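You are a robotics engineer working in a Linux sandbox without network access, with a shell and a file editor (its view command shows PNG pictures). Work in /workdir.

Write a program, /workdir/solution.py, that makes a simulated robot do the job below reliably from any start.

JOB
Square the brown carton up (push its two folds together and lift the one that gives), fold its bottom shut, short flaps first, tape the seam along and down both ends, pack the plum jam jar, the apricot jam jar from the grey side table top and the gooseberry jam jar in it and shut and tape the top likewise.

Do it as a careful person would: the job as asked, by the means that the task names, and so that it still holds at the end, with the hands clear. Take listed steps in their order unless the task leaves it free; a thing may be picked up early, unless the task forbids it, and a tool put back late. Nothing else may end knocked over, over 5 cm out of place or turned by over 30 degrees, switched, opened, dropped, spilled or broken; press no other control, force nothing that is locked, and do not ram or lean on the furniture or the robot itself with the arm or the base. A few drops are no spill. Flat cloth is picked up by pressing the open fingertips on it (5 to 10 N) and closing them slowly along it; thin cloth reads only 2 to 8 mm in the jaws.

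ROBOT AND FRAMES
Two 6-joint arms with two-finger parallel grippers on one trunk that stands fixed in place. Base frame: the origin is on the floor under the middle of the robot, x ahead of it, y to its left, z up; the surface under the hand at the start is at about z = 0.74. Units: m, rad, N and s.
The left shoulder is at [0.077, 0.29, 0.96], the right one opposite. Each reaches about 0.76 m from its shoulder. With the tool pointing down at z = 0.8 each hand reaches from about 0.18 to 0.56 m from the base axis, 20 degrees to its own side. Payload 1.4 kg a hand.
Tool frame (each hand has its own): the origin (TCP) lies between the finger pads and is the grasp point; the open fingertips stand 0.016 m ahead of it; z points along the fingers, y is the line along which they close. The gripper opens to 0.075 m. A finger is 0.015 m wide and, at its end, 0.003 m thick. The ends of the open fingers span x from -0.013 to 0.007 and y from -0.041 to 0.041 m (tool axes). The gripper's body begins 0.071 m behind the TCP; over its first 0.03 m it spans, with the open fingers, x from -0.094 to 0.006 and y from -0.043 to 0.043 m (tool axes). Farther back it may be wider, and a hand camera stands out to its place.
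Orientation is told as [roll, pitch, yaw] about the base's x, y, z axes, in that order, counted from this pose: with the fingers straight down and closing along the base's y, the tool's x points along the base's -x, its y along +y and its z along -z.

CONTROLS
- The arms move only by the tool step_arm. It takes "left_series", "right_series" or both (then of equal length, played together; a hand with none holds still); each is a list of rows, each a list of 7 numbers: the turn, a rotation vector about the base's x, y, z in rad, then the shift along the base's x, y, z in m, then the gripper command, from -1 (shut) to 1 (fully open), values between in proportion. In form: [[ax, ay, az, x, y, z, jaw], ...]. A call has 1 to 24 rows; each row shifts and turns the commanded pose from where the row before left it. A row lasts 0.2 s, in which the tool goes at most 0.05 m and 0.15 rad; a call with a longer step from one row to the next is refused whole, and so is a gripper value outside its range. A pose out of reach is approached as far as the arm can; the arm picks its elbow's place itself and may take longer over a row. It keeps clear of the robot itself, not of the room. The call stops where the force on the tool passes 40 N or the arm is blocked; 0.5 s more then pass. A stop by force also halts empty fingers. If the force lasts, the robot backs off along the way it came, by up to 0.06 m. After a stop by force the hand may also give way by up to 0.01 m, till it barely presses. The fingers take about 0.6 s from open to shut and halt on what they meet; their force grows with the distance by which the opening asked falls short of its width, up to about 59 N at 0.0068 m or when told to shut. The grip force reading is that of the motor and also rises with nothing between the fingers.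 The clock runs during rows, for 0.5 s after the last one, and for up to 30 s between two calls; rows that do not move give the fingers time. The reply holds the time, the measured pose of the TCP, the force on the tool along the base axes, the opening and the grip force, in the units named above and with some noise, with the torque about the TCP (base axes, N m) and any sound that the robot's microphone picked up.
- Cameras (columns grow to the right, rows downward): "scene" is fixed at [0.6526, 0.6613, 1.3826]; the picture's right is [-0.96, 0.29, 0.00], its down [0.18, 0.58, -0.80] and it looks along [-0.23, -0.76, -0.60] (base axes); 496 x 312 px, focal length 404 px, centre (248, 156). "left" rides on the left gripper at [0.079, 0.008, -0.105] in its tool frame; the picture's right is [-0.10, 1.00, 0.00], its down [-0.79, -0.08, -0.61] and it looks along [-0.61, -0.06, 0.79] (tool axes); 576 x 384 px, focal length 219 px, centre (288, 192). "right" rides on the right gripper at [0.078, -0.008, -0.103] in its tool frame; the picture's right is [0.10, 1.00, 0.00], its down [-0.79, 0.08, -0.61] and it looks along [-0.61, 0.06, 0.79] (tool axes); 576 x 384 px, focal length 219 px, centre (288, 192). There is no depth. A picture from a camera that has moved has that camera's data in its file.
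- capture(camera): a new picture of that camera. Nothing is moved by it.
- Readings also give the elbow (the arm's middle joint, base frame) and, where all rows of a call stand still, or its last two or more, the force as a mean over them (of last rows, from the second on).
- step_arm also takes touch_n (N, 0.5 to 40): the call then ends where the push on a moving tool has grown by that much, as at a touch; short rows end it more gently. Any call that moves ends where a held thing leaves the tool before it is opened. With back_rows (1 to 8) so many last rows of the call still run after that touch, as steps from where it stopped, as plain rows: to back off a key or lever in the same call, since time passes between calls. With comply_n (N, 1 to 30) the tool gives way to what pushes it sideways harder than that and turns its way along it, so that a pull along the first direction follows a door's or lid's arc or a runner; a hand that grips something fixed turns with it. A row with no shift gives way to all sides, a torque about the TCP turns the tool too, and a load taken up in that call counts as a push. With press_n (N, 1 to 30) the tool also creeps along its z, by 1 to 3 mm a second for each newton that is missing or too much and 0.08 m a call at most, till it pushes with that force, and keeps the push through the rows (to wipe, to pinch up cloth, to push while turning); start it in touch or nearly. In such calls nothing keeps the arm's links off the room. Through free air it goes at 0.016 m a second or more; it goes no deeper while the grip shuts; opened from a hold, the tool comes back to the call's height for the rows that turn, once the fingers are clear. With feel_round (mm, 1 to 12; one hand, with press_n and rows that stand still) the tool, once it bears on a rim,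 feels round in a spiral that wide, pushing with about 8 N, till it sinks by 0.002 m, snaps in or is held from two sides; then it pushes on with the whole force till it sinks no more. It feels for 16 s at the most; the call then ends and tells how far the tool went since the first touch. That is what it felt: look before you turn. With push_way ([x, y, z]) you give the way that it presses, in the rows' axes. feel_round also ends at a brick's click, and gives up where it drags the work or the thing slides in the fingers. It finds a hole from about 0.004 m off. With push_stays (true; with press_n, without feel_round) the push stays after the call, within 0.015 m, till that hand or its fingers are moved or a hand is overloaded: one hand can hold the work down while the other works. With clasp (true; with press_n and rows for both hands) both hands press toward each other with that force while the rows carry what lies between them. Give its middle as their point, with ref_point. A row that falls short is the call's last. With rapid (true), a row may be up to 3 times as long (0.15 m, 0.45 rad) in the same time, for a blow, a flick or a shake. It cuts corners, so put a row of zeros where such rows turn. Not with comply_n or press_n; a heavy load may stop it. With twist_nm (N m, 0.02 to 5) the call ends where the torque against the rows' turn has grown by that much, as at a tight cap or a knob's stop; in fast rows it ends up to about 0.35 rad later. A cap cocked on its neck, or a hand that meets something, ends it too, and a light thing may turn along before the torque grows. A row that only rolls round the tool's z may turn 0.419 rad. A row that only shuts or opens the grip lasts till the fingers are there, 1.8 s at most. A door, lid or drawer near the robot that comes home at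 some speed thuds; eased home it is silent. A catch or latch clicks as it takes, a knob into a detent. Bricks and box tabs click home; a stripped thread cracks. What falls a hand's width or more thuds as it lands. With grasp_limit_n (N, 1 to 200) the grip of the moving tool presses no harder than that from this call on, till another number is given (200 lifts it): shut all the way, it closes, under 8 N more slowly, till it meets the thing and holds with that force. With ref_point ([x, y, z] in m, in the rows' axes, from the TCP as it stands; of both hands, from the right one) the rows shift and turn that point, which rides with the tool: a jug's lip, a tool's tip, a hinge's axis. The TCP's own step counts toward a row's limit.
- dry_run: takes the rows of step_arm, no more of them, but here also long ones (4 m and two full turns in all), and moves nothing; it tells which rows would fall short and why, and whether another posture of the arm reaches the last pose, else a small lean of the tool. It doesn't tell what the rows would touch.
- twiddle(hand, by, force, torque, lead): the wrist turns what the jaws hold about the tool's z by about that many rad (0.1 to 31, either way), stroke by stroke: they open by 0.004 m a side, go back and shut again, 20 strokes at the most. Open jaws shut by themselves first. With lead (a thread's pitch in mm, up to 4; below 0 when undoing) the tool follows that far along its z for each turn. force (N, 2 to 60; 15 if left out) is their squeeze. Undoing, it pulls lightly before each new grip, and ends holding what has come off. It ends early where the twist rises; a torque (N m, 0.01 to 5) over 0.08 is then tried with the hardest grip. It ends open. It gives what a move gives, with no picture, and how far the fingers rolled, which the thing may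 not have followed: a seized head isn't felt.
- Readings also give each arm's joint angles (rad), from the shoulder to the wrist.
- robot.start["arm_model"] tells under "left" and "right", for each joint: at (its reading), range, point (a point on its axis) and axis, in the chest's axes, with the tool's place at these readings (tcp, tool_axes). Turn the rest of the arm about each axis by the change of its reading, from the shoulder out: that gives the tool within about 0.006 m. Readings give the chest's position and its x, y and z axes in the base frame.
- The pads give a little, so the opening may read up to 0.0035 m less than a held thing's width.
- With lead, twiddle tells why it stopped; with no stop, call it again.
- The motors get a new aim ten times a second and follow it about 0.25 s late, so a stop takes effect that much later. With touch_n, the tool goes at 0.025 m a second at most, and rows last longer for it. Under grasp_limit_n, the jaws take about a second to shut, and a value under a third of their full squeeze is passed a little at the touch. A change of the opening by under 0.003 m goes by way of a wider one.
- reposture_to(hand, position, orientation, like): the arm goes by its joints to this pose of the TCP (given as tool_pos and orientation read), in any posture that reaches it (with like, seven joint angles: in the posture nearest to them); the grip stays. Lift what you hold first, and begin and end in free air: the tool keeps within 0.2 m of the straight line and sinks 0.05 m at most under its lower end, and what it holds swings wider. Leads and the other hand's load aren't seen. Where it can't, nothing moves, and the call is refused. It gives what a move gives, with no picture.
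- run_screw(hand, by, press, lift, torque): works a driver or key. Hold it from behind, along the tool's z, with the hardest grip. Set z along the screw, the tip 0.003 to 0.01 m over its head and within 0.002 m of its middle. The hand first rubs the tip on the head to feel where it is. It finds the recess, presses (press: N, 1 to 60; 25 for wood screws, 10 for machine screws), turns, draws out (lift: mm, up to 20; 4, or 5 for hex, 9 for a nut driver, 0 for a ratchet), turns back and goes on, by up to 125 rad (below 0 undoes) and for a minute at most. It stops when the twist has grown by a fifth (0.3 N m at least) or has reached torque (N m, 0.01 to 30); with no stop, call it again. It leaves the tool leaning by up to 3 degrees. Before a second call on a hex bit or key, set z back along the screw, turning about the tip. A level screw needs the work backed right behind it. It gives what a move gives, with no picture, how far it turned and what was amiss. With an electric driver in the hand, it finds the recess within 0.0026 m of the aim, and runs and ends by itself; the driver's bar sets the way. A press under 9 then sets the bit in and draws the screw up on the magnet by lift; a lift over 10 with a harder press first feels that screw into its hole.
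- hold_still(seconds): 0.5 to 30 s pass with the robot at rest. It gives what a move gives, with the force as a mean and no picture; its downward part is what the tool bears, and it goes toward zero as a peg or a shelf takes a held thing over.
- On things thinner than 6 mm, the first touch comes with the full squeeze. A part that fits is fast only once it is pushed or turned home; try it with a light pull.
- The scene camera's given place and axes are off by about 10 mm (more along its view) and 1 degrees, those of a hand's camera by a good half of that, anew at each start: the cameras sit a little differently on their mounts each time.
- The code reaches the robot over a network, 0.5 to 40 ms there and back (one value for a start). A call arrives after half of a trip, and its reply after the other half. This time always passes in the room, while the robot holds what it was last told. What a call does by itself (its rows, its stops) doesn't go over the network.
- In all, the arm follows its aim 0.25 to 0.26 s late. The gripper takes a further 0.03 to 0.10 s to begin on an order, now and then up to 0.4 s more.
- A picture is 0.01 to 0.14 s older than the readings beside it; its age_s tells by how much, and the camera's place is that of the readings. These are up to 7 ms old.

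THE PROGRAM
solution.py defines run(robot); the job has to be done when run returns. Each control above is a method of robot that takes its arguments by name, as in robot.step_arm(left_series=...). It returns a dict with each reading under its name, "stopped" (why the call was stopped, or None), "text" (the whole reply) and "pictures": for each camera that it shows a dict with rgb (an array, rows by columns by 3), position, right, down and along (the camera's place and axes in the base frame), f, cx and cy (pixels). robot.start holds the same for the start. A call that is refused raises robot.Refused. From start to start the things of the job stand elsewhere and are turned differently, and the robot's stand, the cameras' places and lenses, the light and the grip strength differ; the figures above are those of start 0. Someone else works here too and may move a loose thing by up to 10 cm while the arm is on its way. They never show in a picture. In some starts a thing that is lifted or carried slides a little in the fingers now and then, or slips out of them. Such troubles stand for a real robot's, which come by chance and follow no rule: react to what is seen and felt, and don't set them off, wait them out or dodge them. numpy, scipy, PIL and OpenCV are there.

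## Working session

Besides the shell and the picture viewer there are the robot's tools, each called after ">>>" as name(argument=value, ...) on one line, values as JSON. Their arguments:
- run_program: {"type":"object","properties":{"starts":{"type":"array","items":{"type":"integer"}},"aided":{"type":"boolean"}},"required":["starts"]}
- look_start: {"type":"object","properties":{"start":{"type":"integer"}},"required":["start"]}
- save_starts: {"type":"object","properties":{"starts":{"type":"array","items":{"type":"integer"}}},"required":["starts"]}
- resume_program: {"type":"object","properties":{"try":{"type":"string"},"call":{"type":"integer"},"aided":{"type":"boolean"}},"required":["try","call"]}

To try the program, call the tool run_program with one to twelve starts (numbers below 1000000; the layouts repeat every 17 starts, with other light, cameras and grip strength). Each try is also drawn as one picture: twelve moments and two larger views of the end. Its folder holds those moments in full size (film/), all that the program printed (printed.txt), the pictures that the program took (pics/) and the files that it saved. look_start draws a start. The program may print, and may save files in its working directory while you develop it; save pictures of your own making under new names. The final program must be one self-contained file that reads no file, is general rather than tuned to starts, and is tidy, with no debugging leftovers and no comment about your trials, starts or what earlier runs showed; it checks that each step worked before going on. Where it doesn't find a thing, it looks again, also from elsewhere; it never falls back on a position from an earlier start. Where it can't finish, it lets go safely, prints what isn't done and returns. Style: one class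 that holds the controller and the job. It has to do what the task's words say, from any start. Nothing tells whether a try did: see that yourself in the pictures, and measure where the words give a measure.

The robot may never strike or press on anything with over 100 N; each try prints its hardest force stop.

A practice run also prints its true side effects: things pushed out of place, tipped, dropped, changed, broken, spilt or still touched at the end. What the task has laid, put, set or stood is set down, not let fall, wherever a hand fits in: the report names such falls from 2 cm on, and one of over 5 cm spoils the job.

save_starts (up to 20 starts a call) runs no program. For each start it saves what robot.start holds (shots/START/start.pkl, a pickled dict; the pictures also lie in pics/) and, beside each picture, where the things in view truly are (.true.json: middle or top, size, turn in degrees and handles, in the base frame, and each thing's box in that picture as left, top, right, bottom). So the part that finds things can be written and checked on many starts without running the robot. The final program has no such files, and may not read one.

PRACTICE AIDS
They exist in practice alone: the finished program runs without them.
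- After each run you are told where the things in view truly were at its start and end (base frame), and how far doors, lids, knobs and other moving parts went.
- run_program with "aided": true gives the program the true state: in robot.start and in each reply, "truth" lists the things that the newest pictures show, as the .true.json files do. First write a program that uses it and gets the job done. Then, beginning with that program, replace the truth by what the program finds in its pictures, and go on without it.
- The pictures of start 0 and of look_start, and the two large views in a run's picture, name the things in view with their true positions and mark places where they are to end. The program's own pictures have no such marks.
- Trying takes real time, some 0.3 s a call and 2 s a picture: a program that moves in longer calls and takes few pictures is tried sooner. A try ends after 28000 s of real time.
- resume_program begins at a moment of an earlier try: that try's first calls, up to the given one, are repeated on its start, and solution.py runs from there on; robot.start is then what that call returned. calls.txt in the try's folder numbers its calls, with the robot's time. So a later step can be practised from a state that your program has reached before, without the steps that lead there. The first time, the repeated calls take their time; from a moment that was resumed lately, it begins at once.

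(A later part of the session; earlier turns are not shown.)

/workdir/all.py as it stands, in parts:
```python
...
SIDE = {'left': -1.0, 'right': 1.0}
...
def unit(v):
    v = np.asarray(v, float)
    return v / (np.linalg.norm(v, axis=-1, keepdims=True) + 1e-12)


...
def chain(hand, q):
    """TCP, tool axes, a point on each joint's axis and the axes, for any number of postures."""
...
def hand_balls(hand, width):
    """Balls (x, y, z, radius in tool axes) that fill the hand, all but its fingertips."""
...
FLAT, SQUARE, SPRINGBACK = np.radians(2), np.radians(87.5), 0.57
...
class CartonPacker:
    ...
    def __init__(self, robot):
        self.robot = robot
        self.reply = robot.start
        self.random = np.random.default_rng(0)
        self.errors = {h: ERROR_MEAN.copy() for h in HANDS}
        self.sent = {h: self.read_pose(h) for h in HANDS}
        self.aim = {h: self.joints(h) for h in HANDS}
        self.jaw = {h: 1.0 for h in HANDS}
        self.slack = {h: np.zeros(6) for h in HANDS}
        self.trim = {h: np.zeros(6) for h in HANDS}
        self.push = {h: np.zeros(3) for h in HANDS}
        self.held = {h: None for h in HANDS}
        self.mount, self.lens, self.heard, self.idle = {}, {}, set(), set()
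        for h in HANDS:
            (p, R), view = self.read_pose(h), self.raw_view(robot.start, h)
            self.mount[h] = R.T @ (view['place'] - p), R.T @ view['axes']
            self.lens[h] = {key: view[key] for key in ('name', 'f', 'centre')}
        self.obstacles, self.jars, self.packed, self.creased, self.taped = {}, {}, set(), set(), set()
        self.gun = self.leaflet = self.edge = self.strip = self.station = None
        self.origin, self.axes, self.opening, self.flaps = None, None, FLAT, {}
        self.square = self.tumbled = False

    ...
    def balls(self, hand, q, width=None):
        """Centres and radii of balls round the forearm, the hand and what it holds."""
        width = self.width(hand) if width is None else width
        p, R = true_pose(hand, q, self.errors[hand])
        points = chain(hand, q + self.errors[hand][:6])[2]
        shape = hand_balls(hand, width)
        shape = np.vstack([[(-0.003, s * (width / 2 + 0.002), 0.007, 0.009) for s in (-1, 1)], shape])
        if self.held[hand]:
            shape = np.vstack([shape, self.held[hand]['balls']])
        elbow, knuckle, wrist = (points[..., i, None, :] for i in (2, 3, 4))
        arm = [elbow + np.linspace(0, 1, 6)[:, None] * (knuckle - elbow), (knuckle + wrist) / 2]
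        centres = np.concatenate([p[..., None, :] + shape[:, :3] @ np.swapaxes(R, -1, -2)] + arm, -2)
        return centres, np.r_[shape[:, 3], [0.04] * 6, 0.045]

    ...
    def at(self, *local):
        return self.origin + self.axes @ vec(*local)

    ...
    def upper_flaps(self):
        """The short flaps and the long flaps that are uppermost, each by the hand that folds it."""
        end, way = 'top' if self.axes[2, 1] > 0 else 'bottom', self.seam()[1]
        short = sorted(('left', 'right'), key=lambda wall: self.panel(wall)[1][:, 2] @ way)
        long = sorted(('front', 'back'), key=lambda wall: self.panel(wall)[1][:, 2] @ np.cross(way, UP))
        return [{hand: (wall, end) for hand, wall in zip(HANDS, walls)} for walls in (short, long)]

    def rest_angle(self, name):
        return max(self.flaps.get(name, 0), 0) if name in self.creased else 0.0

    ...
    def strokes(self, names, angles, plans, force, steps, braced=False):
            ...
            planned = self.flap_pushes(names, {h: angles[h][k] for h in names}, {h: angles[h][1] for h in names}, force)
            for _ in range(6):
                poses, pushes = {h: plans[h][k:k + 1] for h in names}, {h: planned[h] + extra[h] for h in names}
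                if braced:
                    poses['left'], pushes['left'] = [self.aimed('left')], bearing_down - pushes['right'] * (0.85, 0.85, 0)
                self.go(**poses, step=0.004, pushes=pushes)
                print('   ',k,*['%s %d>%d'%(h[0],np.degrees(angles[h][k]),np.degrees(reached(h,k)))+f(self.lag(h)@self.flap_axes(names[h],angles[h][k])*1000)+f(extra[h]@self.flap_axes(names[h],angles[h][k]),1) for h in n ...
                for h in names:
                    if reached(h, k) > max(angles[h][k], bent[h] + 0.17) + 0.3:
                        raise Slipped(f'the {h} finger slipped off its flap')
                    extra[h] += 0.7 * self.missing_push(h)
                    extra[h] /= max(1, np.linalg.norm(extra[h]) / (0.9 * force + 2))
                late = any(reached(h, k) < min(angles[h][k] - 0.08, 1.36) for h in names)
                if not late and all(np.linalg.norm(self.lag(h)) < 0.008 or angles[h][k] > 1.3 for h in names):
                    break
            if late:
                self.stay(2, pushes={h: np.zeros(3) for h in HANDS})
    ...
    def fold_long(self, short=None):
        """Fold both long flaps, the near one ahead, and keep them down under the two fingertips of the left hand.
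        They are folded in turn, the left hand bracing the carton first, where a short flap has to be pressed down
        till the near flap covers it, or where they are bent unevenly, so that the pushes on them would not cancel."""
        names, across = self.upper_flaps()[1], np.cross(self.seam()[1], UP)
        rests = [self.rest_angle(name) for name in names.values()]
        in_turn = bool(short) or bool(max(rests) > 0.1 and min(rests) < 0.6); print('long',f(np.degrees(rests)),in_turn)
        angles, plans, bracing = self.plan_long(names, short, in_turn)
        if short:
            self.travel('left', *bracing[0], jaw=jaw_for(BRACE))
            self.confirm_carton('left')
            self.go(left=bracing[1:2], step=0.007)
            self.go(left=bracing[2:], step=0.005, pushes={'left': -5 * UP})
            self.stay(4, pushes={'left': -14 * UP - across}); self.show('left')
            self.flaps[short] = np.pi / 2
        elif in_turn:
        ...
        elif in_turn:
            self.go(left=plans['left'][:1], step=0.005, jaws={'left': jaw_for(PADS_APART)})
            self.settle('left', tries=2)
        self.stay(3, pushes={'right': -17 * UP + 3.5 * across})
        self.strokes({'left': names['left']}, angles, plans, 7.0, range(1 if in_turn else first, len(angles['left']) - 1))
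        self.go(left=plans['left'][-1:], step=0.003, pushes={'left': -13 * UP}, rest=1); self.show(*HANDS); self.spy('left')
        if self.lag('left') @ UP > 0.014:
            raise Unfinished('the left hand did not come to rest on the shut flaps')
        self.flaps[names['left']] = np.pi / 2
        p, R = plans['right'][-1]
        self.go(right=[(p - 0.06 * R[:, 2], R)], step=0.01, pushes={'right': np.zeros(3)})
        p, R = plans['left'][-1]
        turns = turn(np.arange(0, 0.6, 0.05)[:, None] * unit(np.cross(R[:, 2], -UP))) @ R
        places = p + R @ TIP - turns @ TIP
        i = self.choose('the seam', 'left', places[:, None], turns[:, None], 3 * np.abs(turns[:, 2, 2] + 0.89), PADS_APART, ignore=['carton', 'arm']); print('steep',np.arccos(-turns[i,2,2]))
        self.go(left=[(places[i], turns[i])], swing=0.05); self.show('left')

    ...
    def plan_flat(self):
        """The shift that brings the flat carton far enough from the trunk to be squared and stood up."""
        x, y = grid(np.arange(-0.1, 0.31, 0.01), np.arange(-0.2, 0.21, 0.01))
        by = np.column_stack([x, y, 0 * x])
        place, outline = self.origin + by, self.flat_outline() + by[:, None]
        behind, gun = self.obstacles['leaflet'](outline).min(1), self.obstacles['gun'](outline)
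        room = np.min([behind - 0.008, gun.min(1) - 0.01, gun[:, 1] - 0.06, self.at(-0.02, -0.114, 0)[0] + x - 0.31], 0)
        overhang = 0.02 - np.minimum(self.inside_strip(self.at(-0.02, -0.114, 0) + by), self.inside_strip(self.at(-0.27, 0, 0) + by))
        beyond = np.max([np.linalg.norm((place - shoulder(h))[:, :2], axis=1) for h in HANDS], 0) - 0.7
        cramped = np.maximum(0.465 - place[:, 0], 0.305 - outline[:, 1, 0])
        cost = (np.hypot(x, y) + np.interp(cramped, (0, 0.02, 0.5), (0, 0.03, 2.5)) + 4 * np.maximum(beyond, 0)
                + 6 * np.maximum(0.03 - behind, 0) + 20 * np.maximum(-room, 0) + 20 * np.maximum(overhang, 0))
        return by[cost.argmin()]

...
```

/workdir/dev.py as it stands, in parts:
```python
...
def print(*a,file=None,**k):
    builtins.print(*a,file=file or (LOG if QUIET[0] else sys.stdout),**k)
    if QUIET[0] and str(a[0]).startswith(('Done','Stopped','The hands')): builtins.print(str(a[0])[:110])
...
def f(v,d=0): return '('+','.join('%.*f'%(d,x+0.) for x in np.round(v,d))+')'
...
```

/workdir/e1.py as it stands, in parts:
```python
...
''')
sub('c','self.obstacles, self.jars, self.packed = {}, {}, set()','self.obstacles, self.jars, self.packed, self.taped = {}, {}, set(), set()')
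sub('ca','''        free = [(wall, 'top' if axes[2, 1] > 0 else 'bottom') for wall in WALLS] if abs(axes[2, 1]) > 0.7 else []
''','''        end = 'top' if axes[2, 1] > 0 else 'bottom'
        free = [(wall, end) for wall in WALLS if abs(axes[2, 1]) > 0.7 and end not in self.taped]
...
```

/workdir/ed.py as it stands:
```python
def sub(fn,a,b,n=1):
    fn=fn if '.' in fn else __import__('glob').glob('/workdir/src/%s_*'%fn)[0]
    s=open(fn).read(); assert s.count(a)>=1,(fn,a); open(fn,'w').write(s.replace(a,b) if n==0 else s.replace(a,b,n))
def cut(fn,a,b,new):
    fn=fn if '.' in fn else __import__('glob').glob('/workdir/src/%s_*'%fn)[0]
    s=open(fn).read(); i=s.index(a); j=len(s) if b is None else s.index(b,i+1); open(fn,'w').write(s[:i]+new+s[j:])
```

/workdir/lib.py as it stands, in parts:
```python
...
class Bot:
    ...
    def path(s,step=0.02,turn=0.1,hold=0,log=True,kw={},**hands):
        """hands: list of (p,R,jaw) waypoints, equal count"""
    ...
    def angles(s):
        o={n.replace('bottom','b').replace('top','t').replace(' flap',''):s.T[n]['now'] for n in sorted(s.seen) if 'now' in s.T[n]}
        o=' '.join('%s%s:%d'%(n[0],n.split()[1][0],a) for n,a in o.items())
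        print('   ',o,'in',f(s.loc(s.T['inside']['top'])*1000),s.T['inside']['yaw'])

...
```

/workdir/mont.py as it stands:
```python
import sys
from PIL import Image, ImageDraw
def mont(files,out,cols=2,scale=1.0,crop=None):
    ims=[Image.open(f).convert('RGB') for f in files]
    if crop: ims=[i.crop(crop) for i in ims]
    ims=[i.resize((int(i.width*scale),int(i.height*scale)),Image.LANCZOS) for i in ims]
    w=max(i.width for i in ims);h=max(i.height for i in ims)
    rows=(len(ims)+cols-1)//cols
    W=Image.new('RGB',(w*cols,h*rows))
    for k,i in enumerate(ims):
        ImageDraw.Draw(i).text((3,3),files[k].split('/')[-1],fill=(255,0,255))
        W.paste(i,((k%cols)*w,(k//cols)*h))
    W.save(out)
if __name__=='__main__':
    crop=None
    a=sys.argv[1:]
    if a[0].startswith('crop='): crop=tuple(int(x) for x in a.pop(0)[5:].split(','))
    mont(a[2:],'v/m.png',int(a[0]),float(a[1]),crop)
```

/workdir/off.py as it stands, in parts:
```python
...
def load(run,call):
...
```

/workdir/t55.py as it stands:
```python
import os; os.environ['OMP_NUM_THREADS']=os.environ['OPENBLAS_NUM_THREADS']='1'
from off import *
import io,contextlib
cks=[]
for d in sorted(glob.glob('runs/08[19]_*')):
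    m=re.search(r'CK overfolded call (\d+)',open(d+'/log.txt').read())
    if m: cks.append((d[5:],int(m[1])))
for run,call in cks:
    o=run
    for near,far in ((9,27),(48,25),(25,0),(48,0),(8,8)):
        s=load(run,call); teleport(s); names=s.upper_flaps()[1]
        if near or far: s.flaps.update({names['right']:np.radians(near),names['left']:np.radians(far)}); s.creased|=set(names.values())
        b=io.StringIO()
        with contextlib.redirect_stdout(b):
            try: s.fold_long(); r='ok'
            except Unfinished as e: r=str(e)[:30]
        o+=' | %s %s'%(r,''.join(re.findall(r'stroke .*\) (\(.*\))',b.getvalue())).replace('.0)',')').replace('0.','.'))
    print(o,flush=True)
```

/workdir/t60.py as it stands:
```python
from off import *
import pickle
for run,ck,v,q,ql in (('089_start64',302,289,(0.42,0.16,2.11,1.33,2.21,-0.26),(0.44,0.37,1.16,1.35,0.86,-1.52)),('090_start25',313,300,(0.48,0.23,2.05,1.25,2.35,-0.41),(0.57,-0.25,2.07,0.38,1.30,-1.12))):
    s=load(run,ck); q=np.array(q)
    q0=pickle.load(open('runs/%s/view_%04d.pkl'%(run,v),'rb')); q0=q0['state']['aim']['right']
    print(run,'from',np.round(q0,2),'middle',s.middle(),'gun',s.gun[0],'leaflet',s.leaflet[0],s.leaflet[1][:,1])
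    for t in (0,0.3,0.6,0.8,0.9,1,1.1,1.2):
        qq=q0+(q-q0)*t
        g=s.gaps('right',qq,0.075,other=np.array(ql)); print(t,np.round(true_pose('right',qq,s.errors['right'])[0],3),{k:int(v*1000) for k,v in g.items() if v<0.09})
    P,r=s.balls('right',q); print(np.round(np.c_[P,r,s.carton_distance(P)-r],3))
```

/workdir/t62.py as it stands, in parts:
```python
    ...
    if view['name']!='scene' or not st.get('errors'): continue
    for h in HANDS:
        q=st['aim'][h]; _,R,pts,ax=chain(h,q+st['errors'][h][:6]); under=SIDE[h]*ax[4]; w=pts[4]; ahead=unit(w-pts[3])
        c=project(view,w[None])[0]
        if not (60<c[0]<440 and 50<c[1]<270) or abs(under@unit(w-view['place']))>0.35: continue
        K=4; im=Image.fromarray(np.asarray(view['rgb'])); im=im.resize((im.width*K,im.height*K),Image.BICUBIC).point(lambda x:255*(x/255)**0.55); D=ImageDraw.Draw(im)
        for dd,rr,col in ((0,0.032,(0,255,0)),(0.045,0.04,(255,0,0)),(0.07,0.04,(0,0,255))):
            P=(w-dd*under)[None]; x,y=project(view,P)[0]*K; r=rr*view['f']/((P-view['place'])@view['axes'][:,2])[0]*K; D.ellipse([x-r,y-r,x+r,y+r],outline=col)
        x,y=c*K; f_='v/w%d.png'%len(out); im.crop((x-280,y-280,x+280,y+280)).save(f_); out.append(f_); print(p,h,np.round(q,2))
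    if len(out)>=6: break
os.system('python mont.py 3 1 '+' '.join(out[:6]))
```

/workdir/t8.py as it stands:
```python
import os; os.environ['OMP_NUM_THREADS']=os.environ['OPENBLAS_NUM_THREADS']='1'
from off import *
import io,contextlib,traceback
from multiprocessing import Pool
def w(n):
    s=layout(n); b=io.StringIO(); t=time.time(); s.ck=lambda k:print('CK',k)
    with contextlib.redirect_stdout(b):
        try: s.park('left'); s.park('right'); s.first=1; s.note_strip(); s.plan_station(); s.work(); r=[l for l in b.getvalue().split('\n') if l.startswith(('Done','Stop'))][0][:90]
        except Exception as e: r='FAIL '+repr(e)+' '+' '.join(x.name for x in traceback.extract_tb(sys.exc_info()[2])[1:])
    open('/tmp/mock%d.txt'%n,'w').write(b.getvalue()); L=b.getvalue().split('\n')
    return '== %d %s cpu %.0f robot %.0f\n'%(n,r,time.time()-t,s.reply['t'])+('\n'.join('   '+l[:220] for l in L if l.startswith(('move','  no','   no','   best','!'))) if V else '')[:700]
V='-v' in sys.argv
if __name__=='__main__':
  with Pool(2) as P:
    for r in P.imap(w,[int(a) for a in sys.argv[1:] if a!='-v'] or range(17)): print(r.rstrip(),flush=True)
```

View /workdir/v/m.png

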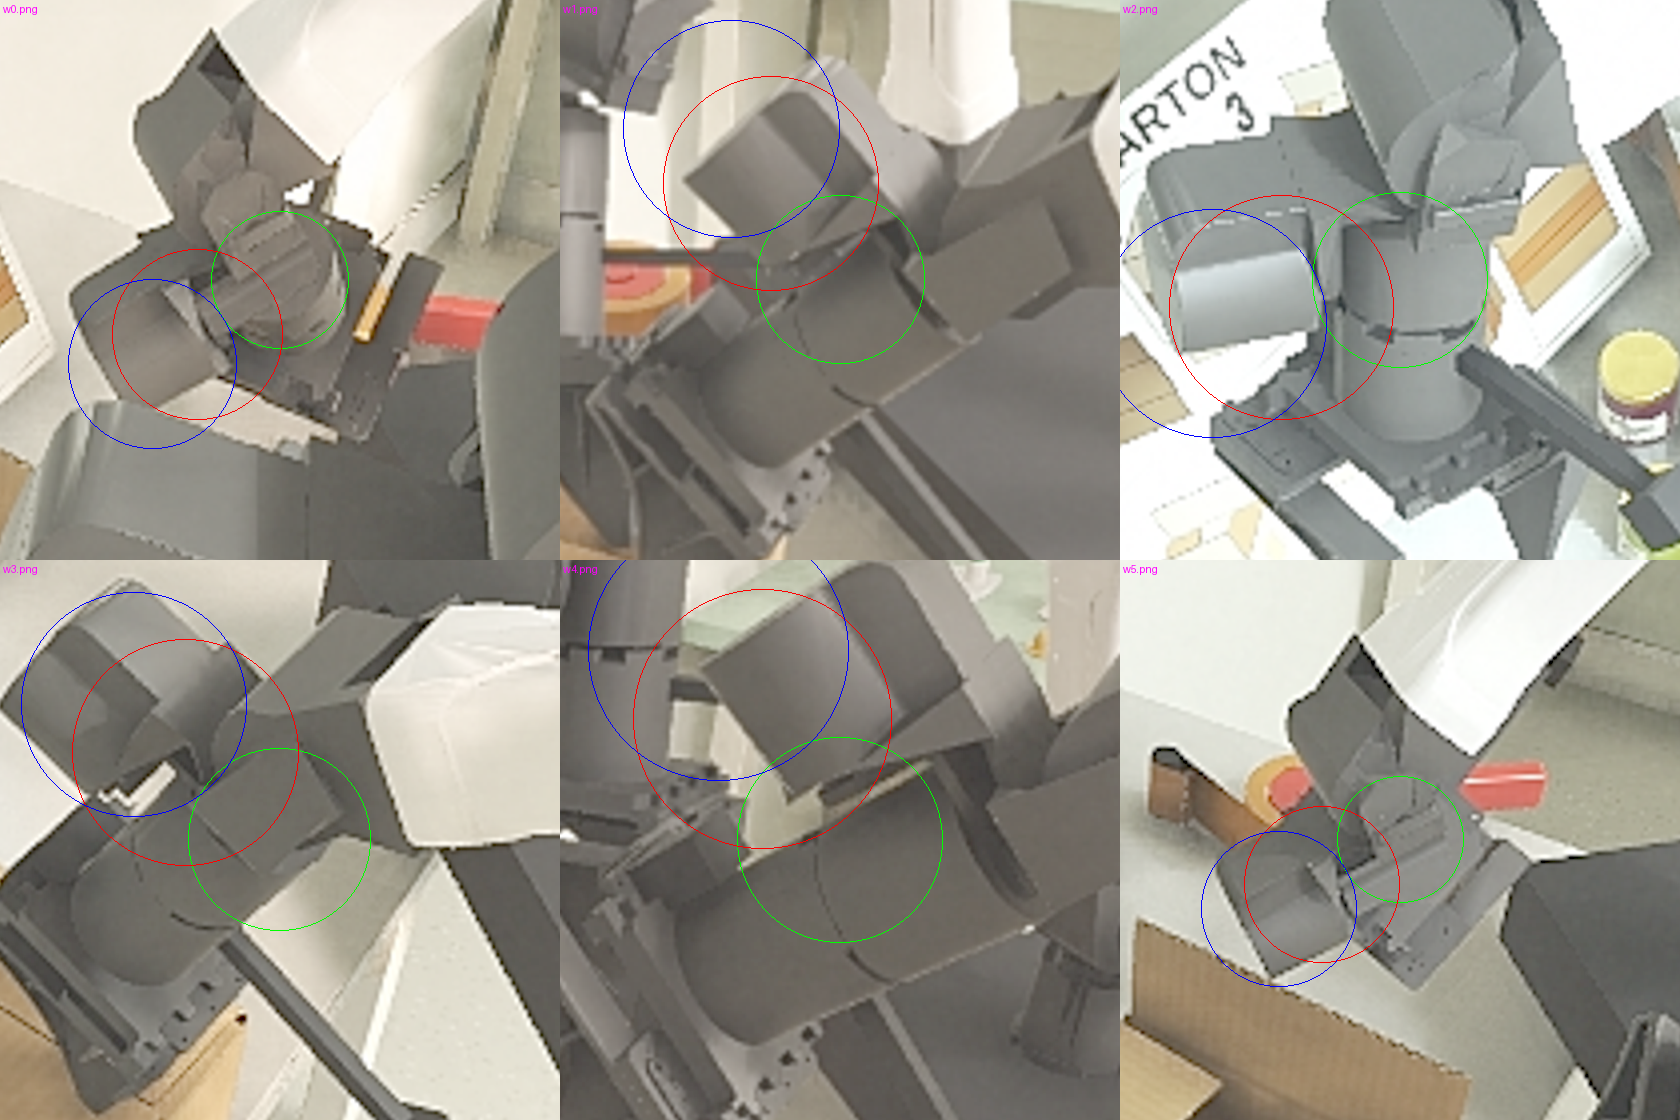

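```bash
cd /workdir && cat ed.py | head -20; grep -n "balls(" src/*.py dev.py off.py | cut -c1-170; python - <<'E'
from ed import *
sub('c',"""        points = chain(hand, q + self.errors[hand][:6])[2]
        shape = hand_balls(hand, width)""","""        points, axes = chain(hand, q + self.errors[hand][:6])[2:]
        shape = hand_balls(hand, width)""")
sub('c',"""        arm = [elbow + np.linspace(0, 1, 6)[:, None] * (knuckle - elbow), (knuckle + wrist) / 2]
""","""        motor, above = wrist - 0.06 * SIDE[hand] * axes[..., 4:5, :], unit(np.cross(knuckle - elbow, axes[..., 3:4, :]))
        arm = [elbow + np.linspace(0, 1, 6)[:, None] * (knuckle - elbow), (knuckle + wrist) / 2,
               motor, motor + 0.45 * (knuckle - wrist), knuckle + 0.045 * above]
""")
sub('c',"np.r_[shape[:, 3], [0.04] * 6, 0.045]","np.r_[shape[:, 3], [0.04] * 6, 0.045, 0.038, 0.03, 0.035]")
sub('c','"""Centres and radii of balls round the forearm, the hand and what it holds."""','"""Centres and radii of balls round the forearm, the wrist with its motor, the hand and what it holds."""')
sub('e',"return max(self.flaps.get(name, 0), 0) if name in self.creased else 0.0","return np.clip(self.flaps.get(name, 0), 0, SPRINGBACK * np.pi / 2) if name in self.creased else 0.0")
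sub('e',"max(angles[h][k], bent[h] + 0.17) + 0.3:","max(angles[h][k], bent[h] + 0.07) + 0.4:")
sub('e',"""        rests = [self.rest_angle(name) for name in names.values()]
        in_turn = bool(short) or bool(max(rests) > 0.1 and min(rests) < 0.6); print('long',f(np.degrees(rests)),in_turn)
""","""        self.flaps.update({name: self.rest_angle(name) for name in names.values()})
        in_turn = bool(short) or any(self.flaps[name] > 0.1 for name in names.values()); print('long',[f(np.degrees(self.flaps[n])) for n in names.values()],in_turn)
""")
sub('e',"or where they are bent unevenly, so that the pushes on them would not cancel.","or where they are bent already, so that the pushes on them would not cancel.")
sub('h',"""        room = np.min([behind - 0.008, gun.min(1) - 0.01, gun[:, 1] - 0.06, self.at(-0.02, -0.114, 0)[0] + x - 0.31], 0)
""","""        room = np.min([behind - 0.008, gun.min(1) - 0.01, gun[:, 1] - 0.06, self.at(-0.02, -0.114, 0)[0] + x - 0.31,
                       self.obstacles['counter'](self.at(-0.02, -0.26, 0.15) + by) - 0.09], 0)
""")
E
sed -i "s/for dd,rr,col in .*/for P,rr in zip(*[a[-10:] for a in S.balls(h,q,0.075)]):/; s/P=(w-dd\*under)\[None\];/P=P[None]; col=(0,255,0);/; s/^    for h in HANDS:/    S.errors=st['errors']\n    for h in HANDS:/; s/^V=\[\]/V=[]; S=load('089_start64',302)/; s/x-280,y-280,x+280,y+280/x-380,y-480,x+380,y+280/; s/mont.py 3 1/mont.py 3 0.75/" t62.py; python t62.py 1
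```

```text
def sub(fn,a,b,n=1):
    fn=fn if '.' in fn else __import__('glob').glob('/workdir/src/%s_*'%fn)[0]
    s=open(fn).read(); assert s.count(a)>=1,(fn,a); open(fn,'w').write(s.replace(a,b) if n==0 else s.replace(a,b,n))
def cut(fn,a,b,new):
    fn=fn if '.' in fn else __import__('glob').glob('/workdir/src/%s_*'%fn)[0]
    s=open(fn).read(); i=s.index(a); j=len(s) if b is None else s.index(b,i+1); open(fn,'w').write(s[:i]+new+s[j:])
src/a_geometry.py:197:def hand_balls(hand, width):
src/c_motion.py:221:    def balls(self, hand, q, width=None):
src/c_motion.py:226:        shape = hand_balls(hand, width)
src/c_motion.py:241:        centres, sizes = self.balls(hand, self.aim[hand])
src/c_motion.py:247:        shape = hand_balls(hand, width)
src/c_motion.py:253:        P, radii = self.balls(hand, q, width)
src/c_motion.py:261:            centres, sizes = self.balls(OTHER[hand], self.aim[OTHER[hand]] if other is None else other)
src/d_carton.py:129:        shape = hand_balls(hand, 0.056)
src/d_carton.py:191:            shape = hand_balls(hand, 0)
runs/090_start22/view_0320.pkl right [ 0.04  0.15  2.23  1.39  2.29 -0.6 ]
runs/090_start24/view_0359.pkl left [ 0.86  0.23  1.87  0.2   1.61 -0.01]
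runs/090_start23/view_0355.pkl right [0.31 0.16 1.53 1.32 1.37 1.19]
runs/081_start22/view_0982.pkl left [ 0.85  0.65  1.43  0.56  1.54 -0.  ]
runs/090_start26/view_0276.pkl left [ 0.71  0.43  1.36  0.61  1.55 -0.01]
runs/090_start30/view_0289.pkl right [ 0.02  0.26  2.16  1.18  2.35 -0.39]
```

View /workdir/v/m.png

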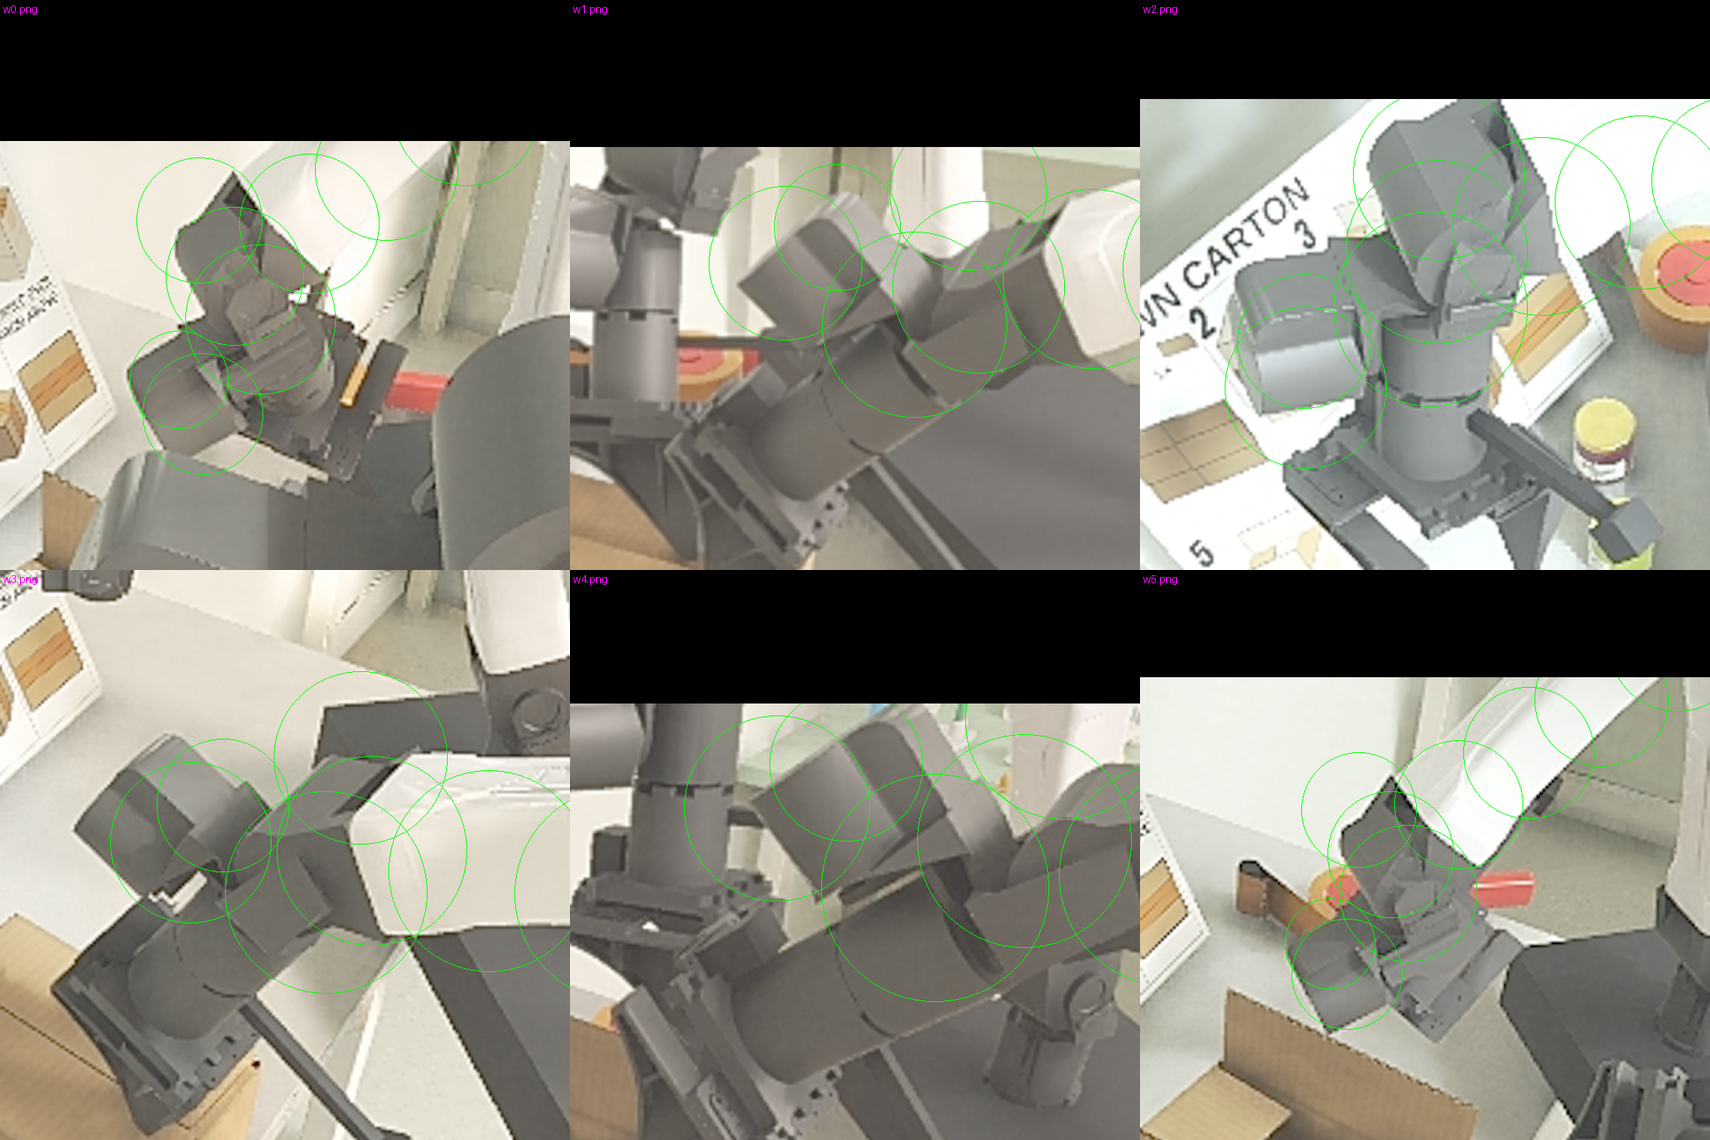

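```bash
cd /workdir && python - <<'E'
from ed import *
sub('c',"""        motor, above = wrist - 0.06 * SIDE[hand] * axes[..., 4:5, :], unit(np.cross(knuckle - elbow, axes[..., 3:4, :]))
""","""        motor = wrist - 0.06 * SIDE[hand] * axes[..., 4:5, :]
""")
sub('c',"knuckle + 0.045 * above]","knuckle - 0.05 * axes[..., 3:4, :]]")
E
sed -i "s/a\[-10:\]/a[-1:]/; s/ or abs(under@unit(w-view\['place'\]))>0.35/ or abs(ax[3]@unit(w-view['place']))>float(sys.argv[2])/" t62.py; python t62.py 2 0.62
```

```text
runs/089_start64/view_0362.pkl left [ 0.89  0.82  0.91  0.86  1.57 -0.01]
runs/090_start25/view_0345.pkl left [0.76 0.32 1.69 0.34 1.5  0.01]
runs/090_start23/view_0355.pkl right [0.31 0.16 1.53 1.32 1.37 1.19]
runs/090_start26/view_0270.pkl right [ 0.46  0.29  2.23  1.4   2.26 -0.66]
runs/090_start64/view_0357.pkl left [ 0.48  0.88  0.82  0.87  0.7  -1.73]
runs/090_start23/view_0341.pkl right [ 0.24 -0.15  1.86  1.27  1.37  0.88]
```

View /workdir/v/m.png

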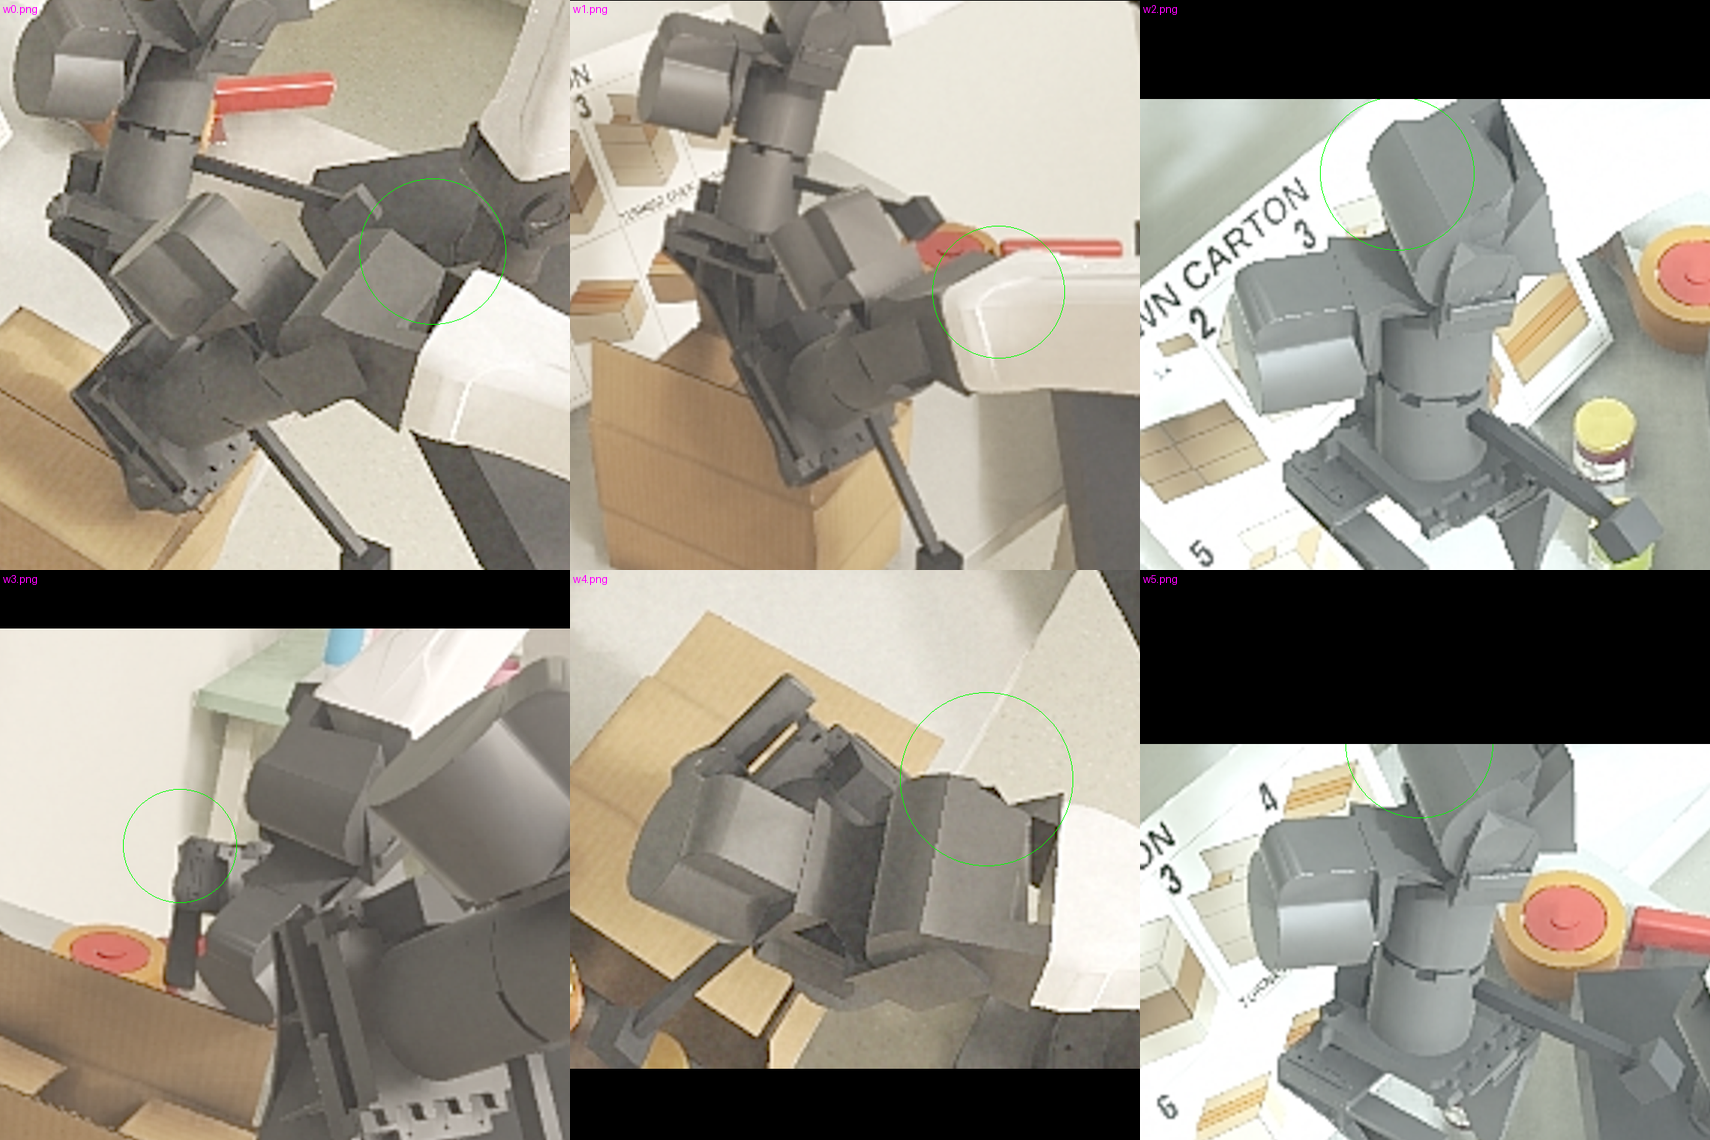

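```bash
cd /workdir && python - <<'E'
from ed import *
sub('c',"""        arm = [elbow + np.linspace(0, 1, 6)[:, None] * (knuckle - elbow), (knuckle + wrist) / 2,
               motor, motor + 0.45 * (knuckle - wrist), knuckle - 0.05 * axes[..., 3:4, :]]
""","""        arm = [elbow + np.linspace(0, 1, 6)[:, None] * (knuckle - elbow), (knuckle + wrist) / 2, motor, motor + 0.45 * (knuckle - wrist)]
""")
sub('c',"0.045, 0.038, 0.03, 0.035]","0.045, 0.038, 0.03]")
E
mkdir -p /tmp/old && cp /tmp/mock*.txt /tmp/old/ 2>/dev/null; nproc; python t60.py 2>&1 | grep -E "^(0|1)" | head -16; time python t8.py
```

```text
2
089_start64 from [ 0.69 -0.24  1.66  1.29  1.89 -0.45] middle [ 0.4535 -0.1694  0.858 ] gun [ 0.2047 -0.6152  0.769 ] leaflet [ 0.5269 -0.488   0.74  ] [ 0.7161 -0.698   0.    ]
0 [ 0.292 -0.191  1.094] {}
0.3 [ 0.296 -0.229  1.036] {}
0.6 [ 0.285 -0.272  0.989] {'carton': 48}
0.8 [ 0.27  -0.301  0.966] {'trunk': 89, 'carton': 41}
0.9 [ 0.26  -0.316  0.956] {'trunk': 75, 'carton': 21}
1 [ 0.25  -0.33   0.949] {'trunk': 62, 'carton': 1}
1.1 [ 0.239 -0.343  0.942] {'trunk': 50, 'carton': -9}
1.2 [ 0.228 -0.355  0.937] {'trunk': 40, 'carton': -3}
090_start25 from [ 0.89 -0.1   1.56  1.3   1.85  0.08] middle [ 0.4359 -0.1252  0.858 ] gun [ 0.1979 -0.5735  0.769 ] leaflet [ 0.5106 -0.4318  0.74  ] [ 0.7097 -0.7045  0.    ]
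0 [ 0.264 -0.12   1.072] {'trunk': 85, 'arm': 80}
0.3 [ 0.293 -0.179  1.022] {'carton': 62, 'arm': 76}
0.6 [ 0.303 -0.244  0.985] {'carton': 25}
0.8 [ 0.3   -0.287  0.967] {'carton': 26}
0.9 [ 0.296 -0.308  0.96 ] {'carton': 12}
1 [ 0.291 -0.327  0.955] {'carton': -9}
== 0 Stopped: 'numpy.float64' object is not iterable. Not done: shutting and taping the bottom, cpu 9 robot 347
== 1 Stopped: 'numpy.float64' object is not iterable. Not done: shutting and taping the bottom, cpu 9 robot 359
== 2 Stopped: 'numpy.float64' object is not iterable. Not done: shutting and taping the bottom, cpu 10 robot 326
== 3 Stopped: 'numpy.float64' object is not iterable. Not done: shutting and taping the bottom, cpu 11 robot 350
== 4 Stopped: 'numpy.float64' object is not iterable. Not done: shutting and taping the bottom, cpu 9 robot 350
== 5 Stopped: 'numpy.float64' object is not iterable. Not done: shutting and taping the bottom, cpu 10 robot 363
== 6 Stopped: 'numpy.float64' object is not iterable. Not done: shutting and taping the bottom, cpu 10 robot 389
== 7 Stopped: 'numpy.float64' object is not iterable. Not done: shutting and taping the bottom, cpu 10 robot 363
== 8 Stopped: 'numpy.float64' object is not iterable. Not done: shutting and taping the bottom, cpu 11 robot 368
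== 9 Stopped: 'numpy.float64' object is not iterable. Not done: shutting and taping the bottom, cpu 11 robot 305
== 10 Stopped: 'numpy.float64' object is not iterable. Not done: shutting and taping the bottom, cpu 10 robot 371
== 11 Stopped: 'numpy.float64' object is not iterable. Not done: shutting and taping the bottom, cpu 9 robot 371
== 12 Stopped: 'numpy.float64' object is not iterable. Not done: shutting and taping the bottom, cpu 14 robot 401
== 13 Stopped: 'numpy.float64' object is not iterable. Not done: shutting and taping the bottom, cpu 14 robot 362
== 14 Stopped: 'numpy.float64' object is not iterable. Not done: shutting and taping the bottom, cpu 8 robot 329
== 15 Stopped: 'numpy.float64' object is not iterable. Not done: shutting and taping the bottom, cpu 9 robot 380
== 16 Stopped: 'numpy.float64' object is not iterable. Not done: shutting and taping the bottom, cpu 9 robot 340
real	1m30.279s
user	2m39.888s
sys	0m10.634s
```

```bash
cd /workdir && python - <<'E'
from ed import *
sub('e',"[f(np.degrees(self.flaps[n])) for n in names.values()]","f(np.degrees([self.flaps[n] for n in names.values()]))")
E
time python t8.py; grep -c "^!" /tmp/mock*.txt | tr '\n' ' '; grep -h "^!" /tmp/mock*.txt | cut -c1-160 | head -20
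```

```text
== 0 Done: the carton holds 3 jars and is taped at both ends. cpu 25 robot 947
== 1 Done: the carton holds 3 jars and is taped at both ends. cpu 26 robot 948
== 2 Done: the carton holds 3 jars and is taped at both ends. cpu 24 robot 916
== 3 Done: the carton holds 3 jars and is taped at both ends. cpu 27 robot 953
== 4 Done: the carton holds 3 jars and is taped at both ends. cpu 31 robot 974
== 5 Done: the carton holds 3 jars and is taped at both ends. cpu 26 robot 940
== 6 Done: the carton holds 3 jars and is taped at both ends. cpu 34 robot 1021
== 7 Done: the carton holds 3 jars and is taped at both ends. cpu 30 robot 980
== 8 Done: the carton holds 3 jars and is taped at both ends. cpu 25 robot 986
== 9 Done: the carton holds 3 jars and is taped at both ends. cpu 26 robot 908
== 10 Done: the carton holds 3 jars and is taped at both ends. cpu 23 robot 963
== 11 Done: the carton holds 3 jars and is taped at both ends. cpu 24 robot 949
== 12 Done: the carton holds 3 jars and is taped at both ends. cpu 36 robot 1022
== 13 Done: the carton holds 3 jars and is taped at both ends. cpu 32 robot 958
== 14 Done: the carton holds 3 jars and is taped at both ends. cpu 24 robot 915
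== 15 Done: the carton holds 3 jars and is taped at both ends. cpu 26 robot 967
== 16 Done: the carton holds 3 jars and is taped at both ends. cpu 27 robot 935
/tmp/mock0.txt:0 /tmp/mock1.txt:0 /tmp/mock10.txt:0 /tmp/mock11.txt:0 /tmp/mock12.txt:0 /tmp/mock13.txt:0 /tmp/mock14.txt:0 /tmp/mock15.txt:0 /tmp/mock16.txt:0 /tmp/mock2.txt:0 /tmp/mock3.txt:0 /tmp/mock4.txt:0 /tmp/mock5.txt:0 /tmp/mock6.txt:0 /tmp/mock7.txt:0 /tmp/mock8.txt:0 /tmp/mock9.txt:0 real	4m4.920s
user	7m16.589s
sys	0m22.298s
```

```bash
cd /workdir && ls -la /tmp/old/mock0.txt; for n in 0 1 2 3 4 5 6 7 8 9 10 11 12 13 14 15 16; do P='^(stroke|pinch|hook|pin |press|steep|steady|move|turn|grip|gun)'; d=$(diff <(grep -E "$P" /tmp/old/mock$n.txt | sed -E 's/([0-9]\.[0-9]{2})[0-9e-]+/\1/g' | cut -c1-70) <(grep -E "$P" /tmp/mock$n.txt | sed -E 's/([0-9]\.[0-9]{2})[0-9e-]+/\1/g'| cut -c1-70) | grep '^[<>]'); echo "== $n"; echo "$d" | head -10; done; cut -d' ' -f1 /tmp/mock0.txt | sort | uniq -c | sort -rn | head -24 | awk '{printf "%s:%s ",$2,$1}'
```

```text
-rw-r--r-- 1 agent agent 11052 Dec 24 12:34 /tmp/old/mock0.txt
== 0

== 1
< stroke left ('left', 'bottom') (0.6,0.3,-1.0)
> stroke left ('left', 'bottom') (0.6,-0.3,1.0)
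< stroke left ('right', 'top') (0.6,0.3,1.0)
> stroke left ('right', 'top') (0.7,0.2,1.0)
== 2

== 3
< stroke left ('left', 'top') (0.6,0.3,1.0)
> stroke left ('left', 'top') (0.7,0.2,1.0)
== 4

== 5
< stroke left ('left', 'bottom') (0.6,0.3,-1.0)
> stroke left ('left', 'bottom') (0.6,-0.3,1.0)
< stroke left ('right', 'top') (0.6,0.3,1.0)
> stroke left ('right', 'top') (0.7,0.2,1.0)
== 6

== 7

== 8
< stroke left ('left', 'bottom') (0.6,0.3,-1.0)
> stroke left ('left', 'bottom') (0.6,-0.3,1.0)
< stroke left ('right', 'top') (0.6,0.3,1.0)
> stroke left ('right', 'top') (0.7,0.2,1.0)
== 9
< stroke left ('right', 'top') (0.6,0.3,1.0)
> stroke left ('right', 'top') (0.6,0.4,1.0)
== 10
< stroke left ('left', 'top') (0.6,0.3,1.0)
> stroke left ('left', 'top') (0.7,0.2,1.0)
== 11

== 12

== 13
< stroke left ('left', 'top') (0.6,0.3,1.0)
> stroke left ('left', 'top') (0.6,0.4,1.0)
== 14
< stroke left ('right', 'top') (0.6,0.3,1.0)
> stroke left ('right', 'top') (0.6,0.4,1.0)
== 15

== 16
< stroke left ('right', 'top') (0.6,0.3,1.0)
> stroke left ('right', 'top') (0.7,0.2,1.0)
:443 CK:26 stroke:8 slid:7 move:5 pinch:3 pack:3 tip:2 steep:2 steady:2 long:2 feel:2 drag:2 sunk:1 station:1 press:1 pin:1 hook:1 carry:1 Done::1 
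```

```bash
cd /workdir && python - <<'E'
from ed import *
sub('e',"""        return np.clip(self.flaps.get(name, 0), 0, SPRINGBACK * np.pi / 2) if name in self.creased else 0.0
""","""        \"\"\"Where a flap stands by itself. Its outline does not tell a half shut flap from a shut one, but it cannot stay shut.\"\"\"
        seen = np.pi / 2 if name in self.folded else self.flaps.get(name, 0) if name in self.creased else 0.0
        return np.clip(seen, 0, SPRINGBACK * np.pi / 2)
""")
cut('e',"        self.flaps.update({name: self.rest_angle(name) for name in names.values()})\n","        angles, plans, bracing = self.plan_long","""        self.creased.update(name for name in names.values() if self.flaps.get(name, 0) > 0.45)
        self.flaps.update({name: self.rest_angle(name) for name in names.values()})
        in_turn = bool(short or set(names.values()) & self.creased - self.folded); print('long',f(np.degrees([self.flaps[n] for n in names.values()])),in_turn)
""")
sub('e',"or where they are bent already, so","or where they are bent unevenly, so")
sub('e',"""        self.flaps[names['left']] = np.pi / 2
""","""        self.flaps[names['left']] = np.pi / 2
        self.folded.update(names.values())
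""")
sub('c',"""        self.obstacles, self.jars, self.packed, self.creased, self.taped = {}, {}, set(), set(), set()
""","""        self.obstacles, self.jars, self.packed = {}, {}, set()
        self.creased, self.folded, self.taped = set(), set(), set()
""")
sub('e',"set(names.values()) & self.creased - self.folded","set(names.values()) & (self.creased - self.folded)")
E
grep -n "creased" off.py dev.py | cut -c1-200; cat > t63.py <<'E'
from off import *
out=[]
for d in sorted(glob.glob('runs/0[789]*_*')):
    if not os.path.exists(d+'/log.txt'): continue
    seen=set()
    for m in re.finditer(r'CK overfolded call (\d+)',open(d+'/log.txt').read()):
        try: s=load(d[5:],int(m[1]))
        except Exception as e: continue
        n=s.upper_flaps()[1]; e=n['left'][1]
        if e in seen: continue
        seen.add(e); a=[int(np.degrees(s.flaps.get(n[h],0))) for h in n]; out.append(max(a))
        if max(a)>8: print(d,e,a)
print(len(out))
E
python t63.py; sed -i 's/((9,27),(48,25),(25,0),(48,0),(8,8))/((9,51),(51,51),(35,51),(51,20),(0,1))/; s/if m: cks.append/if m and len(cks)<12 and int(d.split("start")[1])%2==0 or m and "089" in d: cks.append/' t55.py; time python t55.py
```

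```text
off.py:23:    s=Dev.__new__(Dev); s.creased=set(); s.jars={}; s.taped=set(); s.heard=set(); s.lens={h:dict(name=h,f=219.,centre=vec(288,192)) for h in HANDS}; s.__dict__.update(d); st={'t':float(fn.sp
dev.py:34:            s.jars={}; s.creased=set(); s.taped=set(); s.square=False; s.packed=set(); s.idle=set(); s.heard=set(); s.lens={h:dict(name=h,f=219.,centre=vec(288,192)) for h in HANDS}; s.__dic
runs/076_start1 bottom [90, 90]
runs/081_start34 top [21, 21]
79Traceback (most recent call last):
  File "/workdir/t55.py", line 15, in <module>
    try: s.fold_long(); r='ok'
         ~~~~~~~~~~~^^
  File "/workdir/all.py", line 1661, in fold_long
    self.flaps.update({name: self.rest_angle(name) for name in names.values()})
                             ~~~~~~~~~~~~~~~^^^^^^
  File "/workdir/all.py", line 1499, in rest_angle
    seen = np.pi / 2 if name in self.folded else self.flaps.get(name, 0) if name in self.creased else 0.0
                                ^^^^^^^^^^^
AttributeError: 'Dev' object has no attribute 'folded'

real	0m0.419s
user	0m0.386s
sys	0m0.033s
```

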